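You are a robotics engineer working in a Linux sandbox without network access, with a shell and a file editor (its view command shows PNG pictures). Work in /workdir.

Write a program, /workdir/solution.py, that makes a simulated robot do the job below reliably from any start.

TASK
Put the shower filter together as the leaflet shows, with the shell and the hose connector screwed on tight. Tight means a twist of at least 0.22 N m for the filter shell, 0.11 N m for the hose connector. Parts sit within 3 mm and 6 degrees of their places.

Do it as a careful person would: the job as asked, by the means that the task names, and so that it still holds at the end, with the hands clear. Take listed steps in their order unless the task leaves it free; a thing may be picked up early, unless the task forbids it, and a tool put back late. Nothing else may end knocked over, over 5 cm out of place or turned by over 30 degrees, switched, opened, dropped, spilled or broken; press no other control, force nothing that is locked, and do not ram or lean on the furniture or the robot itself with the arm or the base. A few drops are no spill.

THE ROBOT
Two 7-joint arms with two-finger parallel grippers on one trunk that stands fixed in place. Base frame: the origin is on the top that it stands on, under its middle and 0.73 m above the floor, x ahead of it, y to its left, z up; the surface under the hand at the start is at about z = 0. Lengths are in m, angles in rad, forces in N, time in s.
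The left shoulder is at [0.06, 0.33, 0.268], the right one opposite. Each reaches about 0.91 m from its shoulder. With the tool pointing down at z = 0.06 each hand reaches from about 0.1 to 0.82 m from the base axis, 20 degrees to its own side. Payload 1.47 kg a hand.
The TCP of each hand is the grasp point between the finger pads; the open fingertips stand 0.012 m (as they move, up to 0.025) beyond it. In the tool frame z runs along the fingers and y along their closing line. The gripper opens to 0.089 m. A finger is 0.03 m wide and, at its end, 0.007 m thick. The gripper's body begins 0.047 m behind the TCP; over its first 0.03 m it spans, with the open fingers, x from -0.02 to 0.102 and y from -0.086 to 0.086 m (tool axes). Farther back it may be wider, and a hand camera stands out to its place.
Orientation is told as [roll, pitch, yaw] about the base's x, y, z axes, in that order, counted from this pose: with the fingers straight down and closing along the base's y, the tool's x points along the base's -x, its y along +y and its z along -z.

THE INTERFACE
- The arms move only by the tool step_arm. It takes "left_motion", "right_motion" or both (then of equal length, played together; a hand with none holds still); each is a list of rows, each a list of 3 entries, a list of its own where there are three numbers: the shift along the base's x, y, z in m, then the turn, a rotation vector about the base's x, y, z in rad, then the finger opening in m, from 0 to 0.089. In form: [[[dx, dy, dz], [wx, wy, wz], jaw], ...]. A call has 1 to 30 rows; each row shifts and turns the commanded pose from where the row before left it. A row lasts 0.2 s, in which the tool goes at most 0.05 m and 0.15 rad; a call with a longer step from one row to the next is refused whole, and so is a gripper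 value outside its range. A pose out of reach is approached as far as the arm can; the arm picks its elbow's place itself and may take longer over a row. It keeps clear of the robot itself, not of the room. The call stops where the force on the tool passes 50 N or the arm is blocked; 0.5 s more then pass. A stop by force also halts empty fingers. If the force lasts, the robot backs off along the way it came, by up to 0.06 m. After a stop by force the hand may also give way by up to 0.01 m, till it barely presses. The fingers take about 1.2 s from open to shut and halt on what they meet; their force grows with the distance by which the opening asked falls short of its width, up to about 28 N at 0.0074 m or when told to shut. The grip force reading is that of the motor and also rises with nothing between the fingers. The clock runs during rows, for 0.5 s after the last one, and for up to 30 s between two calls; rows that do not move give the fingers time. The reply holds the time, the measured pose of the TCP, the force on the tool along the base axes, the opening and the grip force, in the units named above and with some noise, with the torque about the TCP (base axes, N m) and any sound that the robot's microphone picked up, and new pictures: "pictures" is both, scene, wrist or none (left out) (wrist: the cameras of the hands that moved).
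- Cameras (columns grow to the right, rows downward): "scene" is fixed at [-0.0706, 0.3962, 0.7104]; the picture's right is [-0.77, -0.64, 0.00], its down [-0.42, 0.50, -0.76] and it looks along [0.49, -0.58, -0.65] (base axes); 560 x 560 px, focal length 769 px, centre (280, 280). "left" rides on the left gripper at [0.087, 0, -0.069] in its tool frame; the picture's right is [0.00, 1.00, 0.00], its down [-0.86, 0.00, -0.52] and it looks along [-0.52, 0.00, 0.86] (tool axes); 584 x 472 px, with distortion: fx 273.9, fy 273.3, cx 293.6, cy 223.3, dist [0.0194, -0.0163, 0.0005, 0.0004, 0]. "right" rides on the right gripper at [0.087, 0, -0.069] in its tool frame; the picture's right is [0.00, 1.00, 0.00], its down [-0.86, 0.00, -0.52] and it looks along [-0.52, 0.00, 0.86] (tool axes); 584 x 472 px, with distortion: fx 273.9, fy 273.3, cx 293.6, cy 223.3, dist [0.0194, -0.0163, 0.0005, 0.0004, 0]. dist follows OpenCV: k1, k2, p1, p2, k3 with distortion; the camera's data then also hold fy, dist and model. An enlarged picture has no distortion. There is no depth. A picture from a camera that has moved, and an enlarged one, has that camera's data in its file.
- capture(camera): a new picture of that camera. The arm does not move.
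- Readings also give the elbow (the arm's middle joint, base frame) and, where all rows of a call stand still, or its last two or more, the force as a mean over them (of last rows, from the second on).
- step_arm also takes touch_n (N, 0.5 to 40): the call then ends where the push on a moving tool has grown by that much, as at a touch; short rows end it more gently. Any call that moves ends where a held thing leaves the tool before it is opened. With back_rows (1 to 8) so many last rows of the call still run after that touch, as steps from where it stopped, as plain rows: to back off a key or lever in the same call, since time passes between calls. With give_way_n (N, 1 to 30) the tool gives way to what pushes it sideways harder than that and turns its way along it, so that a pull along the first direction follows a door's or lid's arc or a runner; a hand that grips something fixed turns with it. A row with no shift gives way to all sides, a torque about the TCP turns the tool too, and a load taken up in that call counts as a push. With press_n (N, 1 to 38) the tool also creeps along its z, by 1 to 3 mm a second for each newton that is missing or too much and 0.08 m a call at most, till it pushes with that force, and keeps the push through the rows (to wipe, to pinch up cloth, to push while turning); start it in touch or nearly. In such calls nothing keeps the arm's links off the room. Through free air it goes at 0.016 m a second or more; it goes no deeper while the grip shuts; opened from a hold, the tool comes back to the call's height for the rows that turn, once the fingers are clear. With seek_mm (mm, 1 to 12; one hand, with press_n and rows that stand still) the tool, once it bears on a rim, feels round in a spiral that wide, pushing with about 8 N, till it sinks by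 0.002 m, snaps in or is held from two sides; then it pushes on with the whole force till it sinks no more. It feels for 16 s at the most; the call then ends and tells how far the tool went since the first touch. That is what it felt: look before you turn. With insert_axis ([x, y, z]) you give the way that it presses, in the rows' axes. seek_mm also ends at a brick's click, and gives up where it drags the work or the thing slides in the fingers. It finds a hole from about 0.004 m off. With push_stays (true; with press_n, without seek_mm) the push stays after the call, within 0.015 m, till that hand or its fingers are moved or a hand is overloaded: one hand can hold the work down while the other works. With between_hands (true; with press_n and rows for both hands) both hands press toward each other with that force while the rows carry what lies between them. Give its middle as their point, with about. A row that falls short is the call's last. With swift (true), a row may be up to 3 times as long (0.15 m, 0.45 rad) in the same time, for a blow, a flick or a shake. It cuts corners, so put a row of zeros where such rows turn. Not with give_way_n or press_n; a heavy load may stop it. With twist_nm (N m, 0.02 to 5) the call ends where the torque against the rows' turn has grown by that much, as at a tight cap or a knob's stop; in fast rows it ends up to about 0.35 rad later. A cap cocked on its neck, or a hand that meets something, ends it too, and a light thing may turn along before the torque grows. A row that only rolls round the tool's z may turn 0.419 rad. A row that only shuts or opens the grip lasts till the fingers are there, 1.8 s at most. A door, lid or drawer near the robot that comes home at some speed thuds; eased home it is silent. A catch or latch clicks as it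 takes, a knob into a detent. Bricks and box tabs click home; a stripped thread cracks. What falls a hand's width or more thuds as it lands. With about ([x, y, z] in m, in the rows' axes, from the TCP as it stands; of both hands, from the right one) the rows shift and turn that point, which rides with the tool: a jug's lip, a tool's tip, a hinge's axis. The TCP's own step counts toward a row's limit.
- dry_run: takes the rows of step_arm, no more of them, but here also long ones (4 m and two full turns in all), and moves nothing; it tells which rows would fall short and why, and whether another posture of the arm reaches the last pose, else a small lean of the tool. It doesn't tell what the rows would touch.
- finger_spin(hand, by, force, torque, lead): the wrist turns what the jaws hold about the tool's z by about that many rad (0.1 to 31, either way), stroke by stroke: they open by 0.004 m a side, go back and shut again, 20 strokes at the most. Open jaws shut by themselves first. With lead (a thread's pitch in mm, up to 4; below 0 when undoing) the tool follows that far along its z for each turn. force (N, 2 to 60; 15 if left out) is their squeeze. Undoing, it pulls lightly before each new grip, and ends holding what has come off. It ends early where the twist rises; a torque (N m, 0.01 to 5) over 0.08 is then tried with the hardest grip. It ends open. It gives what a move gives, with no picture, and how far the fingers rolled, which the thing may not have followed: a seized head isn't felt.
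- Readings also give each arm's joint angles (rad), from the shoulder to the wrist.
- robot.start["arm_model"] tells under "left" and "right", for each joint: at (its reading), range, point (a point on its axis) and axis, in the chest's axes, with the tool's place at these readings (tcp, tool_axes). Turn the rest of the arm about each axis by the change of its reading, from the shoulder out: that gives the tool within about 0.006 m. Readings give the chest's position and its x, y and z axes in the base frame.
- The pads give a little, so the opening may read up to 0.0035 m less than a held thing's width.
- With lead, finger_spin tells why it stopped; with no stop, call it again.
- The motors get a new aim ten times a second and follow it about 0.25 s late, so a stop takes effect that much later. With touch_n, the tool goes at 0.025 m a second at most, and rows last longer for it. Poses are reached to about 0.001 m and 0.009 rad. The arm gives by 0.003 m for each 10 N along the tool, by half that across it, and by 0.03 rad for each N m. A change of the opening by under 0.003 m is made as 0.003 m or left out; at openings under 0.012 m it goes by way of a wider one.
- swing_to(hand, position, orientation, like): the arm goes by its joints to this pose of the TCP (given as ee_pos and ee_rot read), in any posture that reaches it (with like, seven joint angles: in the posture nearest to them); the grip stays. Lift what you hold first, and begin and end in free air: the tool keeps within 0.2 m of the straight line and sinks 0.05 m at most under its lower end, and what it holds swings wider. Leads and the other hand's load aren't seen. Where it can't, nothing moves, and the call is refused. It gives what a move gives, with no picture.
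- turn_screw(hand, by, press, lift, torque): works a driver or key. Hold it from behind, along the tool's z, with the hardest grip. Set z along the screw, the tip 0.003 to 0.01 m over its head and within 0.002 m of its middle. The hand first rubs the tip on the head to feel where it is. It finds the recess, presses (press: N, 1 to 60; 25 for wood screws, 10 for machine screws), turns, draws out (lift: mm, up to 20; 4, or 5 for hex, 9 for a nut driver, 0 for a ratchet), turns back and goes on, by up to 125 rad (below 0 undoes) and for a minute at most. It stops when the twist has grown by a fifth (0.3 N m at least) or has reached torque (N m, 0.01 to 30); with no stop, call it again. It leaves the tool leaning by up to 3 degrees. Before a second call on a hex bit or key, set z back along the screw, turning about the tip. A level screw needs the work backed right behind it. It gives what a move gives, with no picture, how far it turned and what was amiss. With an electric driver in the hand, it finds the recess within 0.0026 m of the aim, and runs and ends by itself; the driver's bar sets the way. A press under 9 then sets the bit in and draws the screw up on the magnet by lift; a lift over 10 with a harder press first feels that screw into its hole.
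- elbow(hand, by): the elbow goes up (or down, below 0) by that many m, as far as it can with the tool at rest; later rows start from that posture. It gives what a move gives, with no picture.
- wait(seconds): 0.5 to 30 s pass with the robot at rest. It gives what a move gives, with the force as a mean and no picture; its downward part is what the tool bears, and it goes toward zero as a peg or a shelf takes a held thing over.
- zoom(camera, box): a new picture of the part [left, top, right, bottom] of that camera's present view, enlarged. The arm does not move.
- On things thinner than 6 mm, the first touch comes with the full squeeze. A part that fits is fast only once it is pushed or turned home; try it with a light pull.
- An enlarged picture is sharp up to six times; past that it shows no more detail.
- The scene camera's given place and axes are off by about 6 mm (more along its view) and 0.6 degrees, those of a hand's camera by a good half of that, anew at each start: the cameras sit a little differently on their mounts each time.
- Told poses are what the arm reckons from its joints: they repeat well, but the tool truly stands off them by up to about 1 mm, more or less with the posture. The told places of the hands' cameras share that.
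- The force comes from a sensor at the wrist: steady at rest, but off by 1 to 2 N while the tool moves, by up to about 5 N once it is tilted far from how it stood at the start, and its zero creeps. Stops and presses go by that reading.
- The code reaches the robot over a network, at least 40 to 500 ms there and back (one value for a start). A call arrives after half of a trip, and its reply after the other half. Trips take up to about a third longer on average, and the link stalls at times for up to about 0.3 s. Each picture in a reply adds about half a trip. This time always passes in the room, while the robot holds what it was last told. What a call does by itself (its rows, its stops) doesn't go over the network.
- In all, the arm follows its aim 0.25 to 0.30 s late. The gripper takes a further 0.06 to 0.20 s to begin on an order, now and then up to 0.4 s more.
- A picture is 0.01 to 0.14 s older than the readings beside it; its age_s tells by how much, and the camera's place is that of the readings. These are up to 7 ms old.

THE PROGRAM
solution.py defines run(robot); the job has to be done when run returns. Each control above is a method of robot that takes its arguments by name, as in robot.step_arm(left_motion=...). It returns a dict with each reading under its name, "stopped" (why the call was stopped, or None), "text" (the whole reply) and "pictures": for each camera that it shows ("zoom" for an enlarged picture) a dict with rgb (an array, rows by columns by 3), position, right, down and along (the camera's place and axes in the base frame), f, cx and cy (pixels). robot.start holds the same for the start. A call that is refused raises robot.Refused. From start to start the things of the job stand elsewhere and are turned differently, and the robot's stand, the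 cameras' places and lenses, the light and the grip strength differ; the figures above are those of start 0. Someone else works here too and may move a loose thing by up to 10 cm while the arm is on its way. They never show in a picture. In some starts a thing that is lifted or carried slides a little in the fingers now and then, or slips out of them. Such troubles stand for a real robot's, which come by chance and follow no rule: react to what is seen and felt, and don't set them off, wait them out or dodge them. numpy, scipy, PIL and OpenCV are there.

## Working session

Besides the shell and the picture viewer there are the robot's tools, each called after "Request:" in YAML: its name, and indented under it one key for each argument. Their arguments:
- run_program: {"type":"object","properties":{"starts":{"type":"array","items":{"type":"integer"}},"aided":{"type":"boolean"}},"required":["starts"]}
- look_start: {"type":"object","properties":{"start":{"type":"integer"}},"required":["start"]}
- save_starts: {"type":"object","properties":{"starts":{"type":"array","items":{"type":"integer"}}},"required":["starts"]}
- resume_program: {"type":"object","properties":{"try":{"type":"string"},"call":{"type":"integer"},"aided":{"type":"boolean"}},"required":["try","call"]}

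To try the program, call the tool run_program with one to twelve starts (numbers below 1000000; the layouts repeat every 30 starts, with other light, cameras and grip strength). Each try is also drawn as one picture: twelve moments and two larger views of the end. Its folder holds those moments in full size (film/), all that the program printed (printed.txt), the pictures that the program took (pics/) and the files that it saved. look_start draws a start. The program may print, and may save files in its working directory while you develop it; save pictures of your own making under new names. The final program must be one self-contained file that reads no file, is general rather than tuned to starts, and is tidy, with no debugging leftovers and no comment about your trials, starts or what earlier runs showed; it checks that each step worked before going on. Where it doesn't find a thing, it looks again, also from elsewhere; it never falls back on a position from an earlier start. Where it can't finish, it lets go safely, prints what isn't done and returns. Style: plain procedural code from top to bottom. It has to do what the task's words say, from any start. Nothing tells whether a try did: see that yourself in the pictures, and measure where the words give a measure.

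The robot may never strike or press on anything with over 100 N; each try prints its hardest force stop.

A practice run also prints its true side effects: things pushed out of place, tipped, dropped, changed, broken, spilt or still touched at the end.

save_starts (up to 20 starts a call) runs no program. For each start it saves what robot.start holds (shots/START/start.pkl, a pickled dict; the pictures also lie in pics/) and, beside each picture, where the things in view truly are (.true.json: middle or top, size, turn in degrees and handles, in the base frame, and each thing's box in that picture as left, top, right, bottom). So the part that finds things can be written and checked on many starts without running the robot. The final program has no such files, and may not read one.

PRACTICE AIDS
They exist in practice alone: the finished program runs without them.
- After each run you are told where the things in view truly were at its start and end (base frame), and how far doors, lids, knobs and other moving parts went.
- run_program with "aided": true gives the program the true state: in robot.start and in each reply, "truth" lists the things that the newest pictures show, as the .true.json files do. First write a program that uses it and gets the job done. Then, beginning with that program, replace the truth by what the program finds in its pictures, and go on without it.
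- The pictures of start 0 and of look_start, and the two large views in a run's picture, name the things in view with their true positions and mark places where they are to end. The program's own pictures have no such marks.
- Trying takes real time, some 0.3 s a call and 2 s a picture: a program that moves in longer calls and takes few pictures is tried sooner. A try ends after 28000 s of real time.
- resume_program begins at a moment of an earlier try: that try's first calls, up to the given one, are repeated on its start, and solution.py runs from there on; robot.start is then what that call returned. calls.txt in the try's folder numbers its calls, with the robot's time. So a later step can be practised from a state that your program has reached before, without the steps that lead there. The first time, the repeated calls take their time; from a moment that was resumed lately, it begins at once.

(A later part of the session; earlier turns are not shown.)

```bash
cd /workdir && ls && wc -l src/*.py dev/*.py && cat src/a_head.py
```

```text
dev
pics
runs
shots
solution.py
src
start0
  191 src/a_head.py
  125 src/b_vision.py
  200 src/c_arm.py
  100 src/d_move.py
  303 src/e_find.py
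   55 dev/exp1.py
   30 dev/exp2.py
   61 dev/exp3.py
   13 dev/exp4.py
   17 dev/exp5.py
   15 dev/fake.py
   34 dev/kin.py
   61 dev/lib0.py
   48 dev/lib1.py
   12 dev/mont.py
   17 dev/tdet.py
   24 dev/vt.py
 1306 total
"""Assemble the shower filter: cup, strainer, cartridge, sealing ring, shell, hose connector."""
import itertools
from types import SimpleNamespace

import cv2
import numpy as np
from scipy import ndimage
from scipy.spatial.distance import cdist
from scipy.spatial.transform import Rotation

UP = np.array([0.0, 0.0, 1.0])
SIDE = {"left": 1, "right": -1}
OTHER = {"left": "right", "right": "left"}
TOOL_DOWN = np.diag([-1.0, 1.0, -1.0])
CAMERA_PLACE = np.array([0.087, 0, -0.069, 0])
CAMERA_TILT = np.array([[0.856, 0, 0.517, 0], [0, 1, 0, 0], [-0.517, 0, 0.856, 0], [0, 0, 0, 1]])
MAST = np.array([[[-0.12, -0.03, 0.08], [0.077, 0.03, 0.11]], [[-0.057, -0.057, 0], [0.057, 0.057, 0.09]],
                 [[-0.15, -0.03, 0], [0.025, 0.03, 1.2]]])
OPEN = 0.089
STATIONS = [(0.41, 0.2, 0.42, 0.0), (0.33, 0.26, 0.36, 0.9), (0.42, 0.38, 0.38, 0.0), (0.33, 0.22, 0.4, -2.6)]
BOARD_HALF = np.array([0.14, 0.25])
BOARD_TOP = 0.01
RAILS = np.array([-0.055, -0.125, 0.0]), np.array([0.04, 0.022, 0.017])
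LEAFLET = np.array([0.193, 0.42, 0.265])

# Every part is a body of revolution. Its half section is a list of corners in mm:
# (radius, height, whether the corner shows as an edge, colour of the face up to the next corner).
# A pose is (middle of the foot, unit axis).
SECTIONS = {
    "cup": [(0, 0, 0, ""), (21.5, 0, 0, ""), (21.5, 13, 0, "white"), (29.8, 20.2, 1, "white"),
            (29.8, 25.5, 1, "blue"), (29.8, 37.3, 1, "white"), (29.8, 40.3, 1, "white"), (26.2, 40.3, 0, "white"),
            (26.2, 56, 1, "white"), (23.5, 56, 1, "white"), (23.5, 24, 0, "white"), (0, 24, 0, "")],
    "strainer": [(0, 0, 0, "blue"), (23, 0, 1, "blue"), (23, 7.7, 1, "blue"), (21, 8.3, 1, "white"),
                 (11.5, 8.4, 1, "blue"), (6, 8.4, 0, "blue"), (6, 49, 1, "blue"), (0, 50, 0, "")],
    "cartridge": [(6.6, 0, 1, "green"), (22.5, 0, 1, "green"), (22.5, 6, 1, "cream"), (22.5, 52.2, 1, "green"),
                  (22.5, 57.5, 1, "green"), (6.6, 57.5, 1, "")],
    "ring": [(26.6, 0.3, 1, "red"), (29.8, 0.3, 1, "red"), (29.8, 5.8, 1, "red"), (26.6, 5.8, 1, "red")],
    "shell": [(0, 52, 0, "white"), (26.5, 45, 0, "white"), (26.5, 0, 1, "white"), (29.8, 0, 1, "white"),
              (29.8, 47.5, 1, "white"), (10.1, 59.3, 1, ""), (10.1, 68.8, 1, ""), (0, 68.8, 0, "")],
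    "connector": [(0, 12, 0, ""), (10.5, 12, 0, ""), (10.5, 0, 1, ""), (15, 0, 1, ""), (15, 14.5, 1, "steel"),
                  (10, 21.2, 1, ""), (8.6, 21.2, 0, ""), (8.6, 34, 1, "steel"), (5, 35, 1, "steel"), (0, 35, 0, "")],
}
ORDER = ["strainer", "cartridge", "ring", "shell", "connector"]
STAGES = ["cup"] + [f"cup with {name}" for name in ORDER]
SEAT = {"cup": 0.0, "strainer": 0.024, "cartridge": 0.032, "ring": 0.04, "shell": 0.046, "connector": 0.106}

# Height, radius, main colour, tilt when lying, and the grasp: width, height on the part, depth behind the fingertips.
SIZES = {
    "cup": (0.056, 0.03, "white", 1.6, 0.059, 0.034, 0.011),
    "strainer": (0.05, 0.023, "blue", 1.95, 0.012, 0.042, 0.008),
    "cartridge": (0.058, 0.0225, "green", 1.57, 0.045, 0.042, 0.011),
    "ring": (0.006, 0.03, "red", 1.57, 0.035, 0.003, 0.002),
    "shell": (0.069, 0.03, "white", 1.57, 0.059, 0.036, 0.012),
    "connector": (0.035, 0.015, "steel", 1.8, 0.03, 0.01, 0.007),
    "cup with strainer": (0.074, 0.03, "white", 1.6, 0.059, 0.034, 0.011),
    "cup with cartridge": (0.09, 0.03, "green", 1.65, 0.059, 0.036, 0.008),
    "cup with ring": (0.09, 0.03, "green", 1.6, 0.059, 0.036, 0.008),
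    "cup with shell": (0.115, 0.03, "white", 1.57, 0.059, 0.08, 0.012),
    "cup with connector": (0.141, 0.03, "white", 1.57, 0.059, 0.089, 0.009),
}
HEIGHT, RADIUS, MAIN_COLOUR, LYING_TILT, WIDTH, GRASP_HEIGHT, GRASP_DEPTH = (
    dict(zip(SIZES, column)) for column in zip(*SIZES.values()))
FREE, LEVEL = (0.004, 0.003, 0.15), (0.004, 1e-6, 1e-6)
SEEN, CLEAR = 0.25, 0.42
FIELDS = {}

# Each colour is a stretch in the plane (log red/green, log blue/green): its two ends and its width.
COLOURS = {
    "blue": ((-0.2, 0.17), (-0.8, 0.55), 0.08), "teal": ((-0.28, -0.03), (-0.5, 0.0), 0.06),
    "green": ((-0.36, -0.23), (-0.65, -0.44), 0.07), "white": ((-0.03, -0.01), (0.03, -0.07), 0.055),
    "wood": ((0.12, -0.23), (0.4, -0.52), 0.055), "yellow": ((0.04, -0.52), (0.22, -1.2), 0.06),
    "red": ((0.5, -0.12), (1.3, -0.27), 0.12), "cream": ((-0.1, -0.15), (0.06, -0.16), 0.07),
    "steel": ((-0.08, -0.03), (0.03, -0.07), 0.07),
}


class Setback(Exception):
    """A step did not work and has to be tried anew."""


# ---------------------------------------------------------------- geometry

def unit(v):
    return np.asarray(v, float) / (np.linalg.norm(v, axis=-1, keepdims=True) + 1e-12)


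def turn(vector):
    return cv2.Rodrigues(np.array(vector, float))[0]


def turn_vector(rot):
    return Rotation.from_matrix(rot).as_rotvec()


def frame(z, x):
    """Axes (as columns) with this z and an x as near as can be to the given one."""
    z = unit(z)
    x = np.asarray(x, float) + [1e-7, 2e-7, 0]
    x = unit(x - z * (x @ z))
    return np.stack([x, np.cross(z, x), z], 1)


def direction(bearing, tilt=np.pi / 2):
    return np.array([np.cos(bearing) * np.sin(tilt), np.sin(bearing) * np.sin(tilt), np.cos(tilt)])


def angle(a, b):
    return float(np.arccos(np.clip(np.dot(a, b), -1, 1)))


def middle(name, pose):
    return pose[0] + pose[1] * HEIGHT[name] / 2


def sections(name):
    """The half sections (corners in m, edge flags, colours) of a part or of the cup with the parts fitted so far."""
    seats = {name: 0} if name in SECTIONS else {part: SEAT[part] for part in ["cup"] + ORDER[:STAGES.index(name)]}
    columns = [(seat, *zip(*SECTIONS[part])) for part, seat in seats.items()]
    return [(np.column_stack([r, z]) / 1000 + [0, seat], np.array(edge, bool), tint) for seat, r, z, edge, tint in columns]


def part_distance(name, pose, points):
    """Signed distance of points from a part's surface."""
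    if name not in FIELDS:
        solid = np.zeros((1400, 800), np.uint8)
        for (corners, _, _), side in itertools.product(sections(name), (1, -1)):
            cv2.fillPoly(solid, [np.round(corners * [side, 1] * 8000 + [400, 120]).astype(np.int32)], 1)
        FIELDS[name] = (ndimage.distance_transform_edt(1 - solid) - ndimage.distance_transform_edt(solid)) / 8000
    offset = points - pose[0]
    z = offset @ pose[1]
    r = np.sqrt(np.maximum(np.einsum("...i,...i", offset, offset) - z * z, 0))
    zc, rc = np.clip(z, -0.014, 0.159), np.minimum(r, 0.049)
    near = FIELDS[name][(zc * 8000 + 120.5).astype(int), (rc * 8000 + 400.5).astype(int)]
    far = np.hypot(np.maximum(r - RADIUS[name], 0), z - np.clip(z, 0, HEIGHT[name]))
    return np.where(far > 0.01, np.maximum(near, far), near)


def circles(corners, spacing):
    """Points about `spacing` apart on circles (radius, height), their tangents and their circle's index."""
    counts = np.maximum(4, (2 * np.pi * corners[:, 0] / spacing).astype(int))
    index = np.repeat(np.arange(len(corners)), counts)
    phi = np.concatenate([np.arange(n) * 2 * np.pi / n for n in counts])
    r, z = corners[index].T
    return np.stack([r * np.cos(phi), r * np.sin(phi), z], 1), np.stack([-np.sin(phi), np.cos(phi), 0 * z], 1), index


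def surface(name, pose, spacing):
    """Points spread over a part's faces, with the colour and the outward normal of each."""
    rings, colours, slopes = [], [], []
    for corners, _, tints in sections(name):
        for a, b, tint in zip(corners, np.roll(corners, -1, 0), tints):
            n = max(1, round(np.linalg.norm(b - a) / spacing))
            rings += [a + (b - a) * (i + 0.5) / n for i in range(n)]
            colours += [tint] * n
            slopes += [unit(b - a)] * n
    points, tangents, index = circles(np.array(rings), spacing)
    dr, dz = np.array(slopes)[index].T[..., None]
    axes = frame(pose[1], [1, 0, 0])
    return pose[0] + points @ axes.T, np.array(colours)[index], (np.cross(tangents, UP) * dz - UP * dr) @ axes.T


def outline(name, pose, eye, spacing):
    """Points and tangents of a part's edges and of its silhouette as seen from `eye`."""
    axes = frame(pose[1], eye - pose[0])
    ex, _, ez = (eye - pose[0]) @ axes
    lines = []
    for corners, edges, _ in sections(name):
        lines.append(circles(corners[edges], spacing)[:2])
        for a, b in zip(corners, np.roll(corners, -1, 0)):
            dr, dz = b - a
            cos = (dz * a[0] + dr * (ez - a[1])) / (dz * ex + 1e-12)
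            if dz > 0.002 and abs(cos) < 1 and a[0] > 0:
                n = max(1, round(np.hypot(dr, dz) / spacing))
                r, z = (a + np.outer((np.arange(n) + 0.5) / n, b - a)).T
                for sin in np.sqrt(1 - cos * cos) * np.array([1, -1]):
                    lines.append((np.stack([r * cos, r * sin, z], 1), np.tile(unit([dr * cos, dr * sin, dz]), (n, 1))))
    points, tangents = (np.concatenate(column) for column in zip(*lines))
    return pose[0] + points @ axes.T, tangents @ axes.T


def rest_height(name, axis):
    """How high a part's middle is over a level top that it rests on."""
    r, z = np.vstack([section[0] for section in sections(name)]).T
    return -((z - HEIGHT[name] / 2) * axis[2] - r * np.hypot(*axis[:2])).min()


def fingertip(jaw):
    """How far the fingertips stand beyond the TCP at this opening."""
    return float(np.interp(jaw, [0, 0.02, 0.044, 0.054, 0.07, 0.089], [0.0248, 0.025, 0.0232, 0.0218, 0.0185, 0.012]))
```

```bash
cd /workdir && cat src/b_vision.py src/c_arm.py
```

```text
# ---------------------------------------------------------------- pictures

def make_view(picture, tool, jaw, mount):
    """A picture with its camera; `mount` (shift, turn) is the hand's running camera correction."""
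    rgb = picture["rgb"].astype(np.float32)
    return {"log": np.log(rgb + 20), "size": np.array(rgb.shape[1::-1]), "f": picture["f"],
            "centre": np.array([picture["cx"], picture["cy"]]) - 0.5, "place": np.array(picture["position"]),
            "axes": frame(picture["along"], picture["right"]), "tool": tool, "jaw": jaw, "mount": mount}


def camera(view):
    return view["place"] + view["axes"] @ view["mount"][:3], view["axes"] @ turn(view["mount"][3:])


def project(view, points):
    eye, axes = camera(view)
    local = (points - eye) @ axes
    return view["centre"] + view["f"] * local[..., :2] / np.maximum(local[..., 2:], 1e-3)


def scale_at(view, point):
    """Pixels per metre at a point."""
    eye, axes = camera(view)
    return view["f"] / max((point - eye) @ axes[:, 2], 0.03)


def in_picture(view, points, border=3):
    pixels = project(view, points)
    return np.all((pixels > border) & (pixels < view["size"] - 1 - border), axis=-1)


def sample(image, pixels):
    return cv2.remap(image, pixels.astype(np.float32), None, cv2.INTER_LINEAR, borderMode=cv2.BORDER_REPLICATE)


def visible(view, points, bodies):
    """Which points are in the picture and hidden neither by the fingers nor by `bodies` (name: pose)."""
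    rays = unit(camera(view)[0] - points)
    seen = in_picture(view, points)
    for name, pose in bodies.items():
        nearest = np.einsum("ij,ij->i", middle(name, pose) - points, rays)
        miss = np.linalg.norm(points + rays * nearest[:, None] - middle(name, pose), axis=1)
        size = np.hypot(RADIUS[name], HEIGHT[name] / 2)
        test = seen & (miss < size) & (nearest > -size)
        steps = np.maximum(nearest[test] - size, 0)[:, None] + np.arange(0.001, 2 * size, 0.0013)
        along = points[test, None] + steps[..., None] * rays[test, None]
        seen[test] = part_distance(name, pose, along).min(axis=1, initial=1) > -0.0003
    position, rot = view["tool"]
    start, way = (points - position) @ rot, rays @ rot + 1e-9
    half, tip = view["jaw"] / 2, fingertip(view["jaw"])
    for box in ([[-0.0165, half - 0.0005, -0.02], [0.0165, half + 0.009, tip + 0.001]],
                [[-0.0165, half, -0.02], [0.0165, half + 0.015, tip - 0.008]],
                [[-0.02, half - 0.01, -0.06], [0.02, half + 0.03, tip - 0.04]]):
        for side in (1, -1):
            cuts = (np.array(box)[:, None] * [1, side, 1] - start) / way
            seen &= np.maximum(cuts.min(0).max(1), 0) > cuts.max(0).min(1)
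    return seen


def seen_edges(name, pose, view, others, spacing):
    """The visible edge points of a part, their pixels and their normals in the picture."""
    points, tangents = outline(name, pose, camera(view)[0], spacing)
    seen = visible(view, points, {**others, name: pose})
    points, tangents = points[seen], tangents[seen]
    pixels = project(view, points)
    return points, pixels, unit(project(view, points + tangents * 1e-4) - pixels)[:, ::-1] * [1, -1]


def gradients(view):
    if "gradients" not in view:
        smooth = cv2.GaussianBlur(view["log"], (0, 0), 1.0)
        view["gradients"] = cv2.Sobel(smooth, -1, 1, 0) / 8, cv2.Sobel(smooth, -1, 0, 1) / 8
    return view["gradients"]


def edge_strength(gx, gy, nx, ny, half):
    """0 to 1: how clear an edge with normal (nx, ny) these colour gradients make."""
    across = ((gx * nx + gy * ny) ** 2).sum(-1)
    return across / (across + half ** 2) * (across / ((gx * gx + gy * gy).sum(-1) + 1e-9)) ** 3


def match_edges(name, pose, view, others, reach):
    """For each edge point: the point, the way in which it is measured, its miss (m) and its clearness."""
    points, pixels, normals = seen_edges(name, pose, view, others, 0.0018)
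    if not len(points):
        return points, points, np.zeros(0), np.zeros(0)
    eye, axes = camera(view)
    local = (points - eye) @ axes
    way = np.column_stack([normals, -(normals * local[:, :2]).sum(1) / local[:, 2]]) * view["f"] / local[:, 2:]
    span = max(reach * scale_at(view, points.mean(0)), 1.2)
    steps = np.arange(-round(8 * span), round(8 * span) + 1) / 4
    gx, gy = (sample(g, pixels[:, None] + steps[:, None] * normals[:, None]) for g in gradients(view))
    nx, ny = normals[:, 0, None, None], normals[:, 1, None, None]
    strength = edge_strength(gx, gy, nx, ny, 0.06)
    steep = ((gx * nx + gy * ny) ** 2).sum(-1)
    steep = ndimage.gaussian_filter1d(steep, 2, axis=1, mode="nearest")
    peak = np.pad((steep[:, 1:-1] >= steep[:, :-2]) & (steep[:, 1:-1] >= steep[:, 2:]), ((0, 0), (1, 1)))
    best = np.argmax(peak * strength * steep ** 0.15 * np.exp(-0.5 * (steps / span) ** 2), axis=1)
    gain = np.linalg.norm(way, axis=1)
    return points, way @ axes.T / gain[:, None], steps[best] / gain, (peak * strength)[np.arange(len(best)), best]


def fit(name, pose, views, others, loose=FREE, mount=None, reaches=(0.002, 0.0015, 0.001, 0.0007, 0.0005, 0.0005)):
    """Pull a pose onto the pictures' edges; `loose` is its doubt (sideways, up, tilt). Corrects a given `mount` too."""
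    spread = np.r_[np.repeat(loose, [2, 1, 3]), np.repeat([1e-8, 1e-8] if mount is None else [0.003, 0.006], 3)]
    moved = np.r_[np.zeros(6), np.zeros(6) if mount is None else mount]
    for reach in reaches:
        centre = middle(name, pose)
        system, pull = np.diag(spread ** -2.0), -moved / spread ** 2
        for view in views:
            points, way, miss, clear = match_edges(name, pose, view, others, reach)
            eye, axes = camera(view)
            rows = np.hstack([way, np.cross(points - centre, way), -way @ axes, -np.cross(points - eye, way) @ axes])
            weight = clear / (1 + (miss / reach) ** 2) / (0.001 + 1.5 / scale_at(view, centre)) ** 2
            system += rows.T @ (rows * weight[:, None])
            pull += rows.T @ (weight * miss)
        change = np.linalg.solve(system, pull)
        moved += change
        axis = turn(change[3:6]) @ pose[1]
        pose = centre + change[:3] - axis * HEIGHT[name] / 2, axis
        if mount is not None:
            mount += change[6:]
    return pose


# ---------------------------------------------------------------- arm model and clearance

def load_arm(start, hand):
    told = {key: np.array(value, float) for key, value in start["arm_model"][hand].items()}
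    chest, axes = np.array(start["chest position"]), np.array(start["chest axes"])
    tool = told["tool_axes"] @ axes
    return SimpleNamespace(at=told["at"], low=told["range"][:, 0], high=told["range"][:, 1],
                           point=chest + told["point"] @ axes, axis=unit(told["axis"] @ axes),
                           tcp=chest + told["tcp"] @ axes, rot=frame(tool[2], tool[0]))


def forward(arm, joints):
    """For rows of joint angles: TCP, tool axes, joint points and joint axes."""
    rot, shift = np.tile(np.eye(3), (len(joints), 1, 1)), np.zeros((len(joints), 3))
    points, axes = [], []
    for point, axis, by in zip(arm.point, arm.axis, (joints - arm.at).T[..., None, None]):
        points.append(rot @ point + shift)
        axes.append(rot @ axis)
        skew = np.array([[0, -axis[2], axis[1]], [axis[2], 0, -axis[0]], [-axis[1], axis[0], 0]])
        rot = rot @ (np.eye(3) + np.sin(by) * skew + (1 - np.cos(by)) * (skew @ skew))
        shift = points[-1] - rot @ point
    return rot @ arm.tcp + shift, rot @ arm.rot, np.stack(points, 1), np.stack(axes, 1)


def solve(arm, joints, tool, rounds, relax=0.0):
    """Move rows of joint angles to a tool pose; `relax` draws them away from their ends. Also gives the misses."""
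    for i in range(rounds):
        position, rot, points, axes = forward(arm, joints)
        miss = np.hstack([tool[0] - position, turn_vector(tool[1] @ rot.swapaxes(1, 2))])[..., None]
        jacobian = np.concatenate([np.cross(axes, position[:, None] - points), axes], 2).swapaxes(1, 2)
        inverse = jacobian.swapaxes(1, 2) @ np.linalg.inv(jacobian @ jacobian.swapaxes(1, 2) + 2e-4 * np.eye(6))
        away = np.clip(joints, arm.low + 0.5, arm.high - 0.5) - joints - joints * [0, 0, 0.1, 0, 0, 0, 0]
        free = (relax * (i < rounds - 4) * away)[..., None]
        change = (free + inverse @ (miss - jacobian @ free))[..., 0]
        joints = np.clip(joints + change / np.maximum(1, abs(change).max(1, keepdims=True) / 0.4), arm.low, arm.high)
    return joints, abs(miss).max((1, 2))


def between(a, b, share):
    """The tool pose that lies this share of the straight way from a to b."""
    return a[0] + (b[0] - a[0]) * share, turn(turn_vector(b[1] @ a[1].T) * share) @ a[1]


def beads(a, b):
    """A row of balls (x, y, z, radius) from ball a to ball b."""
    return np.linspace(a, b, 2 + int(np.linalg.norm(np.subtract(a, b)[:3]) / a[3] / 1.2))


def block(low, high, radius):
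    """Balls that fill a box."""
    grid = [np.linspace(a + radius, b - radius, int((b - a) / radius / 1.8 + 0.8)) for a, b in zip(low, high)]
    return np.array(list(itertools.product(*grid, [radius])))


def hand_balls(jaw):
    """The fingers, their links, the body with its back box, and the camera, in the tool frame."""
    half, tip = jaw / 2, fingertip(jaw)
    knuckle = [0, 0.049 + 0.33 * jaw, -0.045 - 0.15 * jaw, 0.009]
    side = np.vstack([block([-0.016, half, tip - 0.038], [0.016, half + 0.007, tip], 0.0035),
                      beads([0, half + 0.008, tip - 0.015, 0.007], [0, half + 0.008, tip - 0.035, 0.007]),
                      beads([-0.008, half + 0.011, tip - 0.041, 0.007], [0.008, half + 0.011, tip - 0.041, 0.007]),
                      beads([0, half + 0.014, tip - 0.044, 0.008], knuckle), beads(knuckle, [0, 0.045, -0.078, 0.009]),
                      beads([0, 0.034, -0.066, 0.023], [0, 0.02, -0.13, 0.036])])
    return np.vstack([side, side * [1, -1, 1, 1], block([-0.022, -0.048, -0.062], [0.022, 0.048, -0.046], 0.008),
                      beads([0, 0, -0.07, 0.024], [0, 0, -0.18, 0.043]),
                      block([-0.057, -0.018, -0.121], [-0.045, 0.018, -0.077], 0.006),
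                      beads([0.08, 0, -0.087, 0.008], [0.038, 0, -0.122, 0.008]),
                      block([-0.014, -0.014, -0.024], [0.014, 0.014, 0], 0.006) @ CAMERA_TILT + CAMERA_PLACE])


def arm_balls(arm, joints, carried):
    """For rows of joint angles: balls round the links, and the `carried` balls of the tool frame, in the room."""
    position, rot, points, axes = forward(arm, joints)
    shoulder, elbow, wrist = points[:, 1], points[:, 3], points[:, 5]
    forearm = wrist + axes[:, 4] * ((elbow - wrist) * axes[:, 4]).sum(1, keepdims=True)
    centres, radii = [], []
    for a, b, sizes in ((shoulder * [1, 1, 0.1], shoulder, [0.075, 0.065, 0.075, 0.11]),
                        (shoulder, points[:, 2], [0.1, 0.08, 0.075, 0.075]), (elbow, forearm, [0.095, 0.08]),
                        (forearm, wrist, [0.07, 0.06, 0.055, 0.05, 0.05, 0.06, 0.075]),
                        (position - rot[..., 2] * 0.25, position - rot[..., 2] * 0.21, [0.06, 0.05])):
        centres += list(np.linspace(a, b, len(sizes)))
        radii += sizes
    centres = np.concatenate([np.stack(centres, 1), position[:, None] + carried[:, :3] @ rot.swapaxes(1, 2)], 1)
    return centres, np.r_[radii, carried[:, 3]]


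def box_distance(points, low, high):
    outside = np.maximum(low - points, points - high)
    return np.linalg.norm(np.maximum(outside, 0), axis=-1) + np.minimum(outside.max(-1), 0)


def board_margin(job, points):
    """How far inside the board's edge points lie."""
    return (BOARD_HALF - abs((points - job.board[0]) @ job.board[1])[..., :2]).min(-1)


def ground(job, points):
    return np.where(board_margin(job, points) > 0, BOARD_TOP, 0.0)


def leaflet_distance(job, points):
    local = (points - job.leaflet[0]) @ job.leaflet[1]
    return np.maximum(box_distance(local, LEAFLET * [0, -0.5, 0], LEAFLET * [1, 0.5, 1]), local @ [-0.883, 0, 0.47])


def room_distance(job, points, skip=()):
    """Distance of points from everything but the arms, the ground and the things named in `skip`."""
    gap = np.minimum.reduce([box_distance(points, *box) for box in MAST] + [leaflet_distance(job, points) - 0.002])
    low = points[..., 2] < 0.22
    near, lows = points[low], [gap[low]]
    lows += [part_distance(name, pose, near) for name, pose in job.parts.items() if name not in skip]
    lows += [box_distance((near - at) @ axes, -half, half) for name, (at, axes, half) in job.boxes.items()
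             if name not in skip]
    gap[low] = np.minimum.reduce(lows)
    return gap


def clearance(job, centres, radii, skip=()):
    """The least room that sets of balls have; the ground's height is known well, so it needs less of it."""
    floor = np.where(board_margin(job, centres) > -radii - 0.004, BOARD_TOP, 0.0)
    return np.minimum(room_distance(job, centres, skip) - radii, 2 * (centres[..., 2] - radii - floor)).min(-1)


def hand_clearance(job, tool, jaw, skip=()):
    balls = hand_balls(jaw)
    return clearance(job, tool[0] + balls[:, :3] @ tool[1].T, balls[:, 3], skip)


def arm_clearance(job, hand, joints, carried, skip=()):
    """The least room of an arm at rows of joint angles, toward the room, its own base and the other arm."""
    centres, radii = arm_balls(job.arm[hand], joints, carried)
    other = OTHER[hand]
    fixed, sizes = arm_balls(job.arm[other], joints_of(job, other)[None], tool_balls(job, other))
    gaps = clearance(job, centres[:, 4:], radii[4:], skip)
    for i, balls in enumerate(centres):
        gaps[i] = min(gaps[i], (cdist(balls, fixed[0]) - radii[:, None] - sizes).min(),
                      (cdist(balls[15:], balls[:4]) - radii[15:, None] - radii[:4]).min() + 0.03)
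    return gaps


def tool_balls(job, hand):
    """The hand at its present opening, with what it holds."""
    balls = hand_balls(reading(job, hand, "gripper_width"))
    if job.held[hand]:
        points = surface(*job.held[hand], 0.012)[0]
        balls = np.vstack([balls, np.column_stack([points, np.full(len(points), 0.003)])])
    return balls


def postures(job, hand, tools):
    """Joint angles for the first tool pose from which the arm can run through the others; the best come first."""
    arm, now = job.arm[hand], joints_of(job, hand)
    out = tools[0][0] - arm.point[0]
    upright = np.array([np.arctan2(out[1], out[0]) * arm.axis[0, 2], 0, 0, 2.2, 0, 1, 0])
    seeds = upright + np.random.default_rng(0).uniform(-1, 1, (48, 7)) * [1.5, 1, 1.2, 0.4, 2.8, 0.5, 3]
    seeds[:3] = upright + np.outer([-2, 0, 2], np.eye(7)[6])
    first, miss = solve(arm, np.vstack([now, seeds]), tools[0], 45, 0.3)
    first = first[miss < 0.001]
    if not len(first):
        return first
    joints, merit = first, np.full(len(first), np.inf)
    for a, b in zip(tools[:1] + tools, tools):
        count = 1 + int(max(np.linalg.norm(b[0] - a[0]) / 0.06, np.linalg.norm(turn_vector(b[1] @ a[1].T)) / 0.25))
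        for i in range(count):
            joints, miss = solve(arm, joints, between(a, b, (i + 1) / count), 5)
            play = np.minimum(joints - arm.low, arm.high - joints).min(1)
            room = arm_clearance(job, hand, joints, np.zeros((0, 4)))
            ease = 6 * np.minimum(play, 0.3) + 30 * np.minimum(room, 0.04) + 2 * np.minimum(abs(joints[:, 5]), 0.4)
            merit = np.minimum(merit, np.where((miss < 0.001) & (play > 0.08) & (room > 0.008) & (joints[:, 3] > 0.85),
                                               ease, -np.inf))
    merit -= 0.4 * abs(first[:, 2]) + 0.1 * abs(first[:, 4]) + 0.05 * abs(first - now).sum(1)
    order = np.argsort(-merit)
    return first[order[np.isfinite(merit[order])]]


def route(job, hand, goal):
    """Joint angles to pass through on a free way to `goal`, or None."""
    arm, carried = job.arm[hand], tool_balls(job, hand)
    ends = np.array([joints_of(job, hand), goal])
    places = forward(arm, ends)[0]
    need = np.minimum(arm_clearance(job, hand, ends, carried) - 0.002, 0.02)
    count = 2 + int(abs(ends[1] - ends[0]).max() / 1.2)
    ways = [ends]
    for height, inward in itertools.product((0.0, 0.18, 0.24, 0.3, 0.38), (0, 0.6, 1)):
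        shares = np.linspace(0, 1, count + 1)[:, None]
        stops, line = ends[0] + shares * (ends[1] - ends[0]), places[0] + shares * (places[1] - places[0])
        line[:, 2] = np.maximum(line[:, 2], height)
        line[1:-1, :2] += inward * ([0.34, SIDE[hand] * 0.22] - line[1:-1, :2])
        ways.append((stops, line))
    for way in ways:
        if way is not ends:
            way = np.vstack([ends[0], solve(arm, way[0], (way[1], forward(arm, way[0])[1]), 12)[0], ends[1]])
            way = np.clip(way, np.minimum(arm.low + 0.08, ends.min(0)), np.maximum(arm.high - 0.08, ends.max(0)))
        fine = np.vstack([np.linspace(a, b, 2 + int(abs(b - a).max() / 0.07)) for a, b in zip(way, way[1:])])
        wanted = np.minimum((need + 0.2 * cdist(forward(arm, fine)[0], places)).min(1), 0.02)
        if all(np.all(arm_clearance(job, hand, fine[i::4], carried) >= wanted[i::4]) for i in range(min(4, len(fine)))):
            return way
    return None
```

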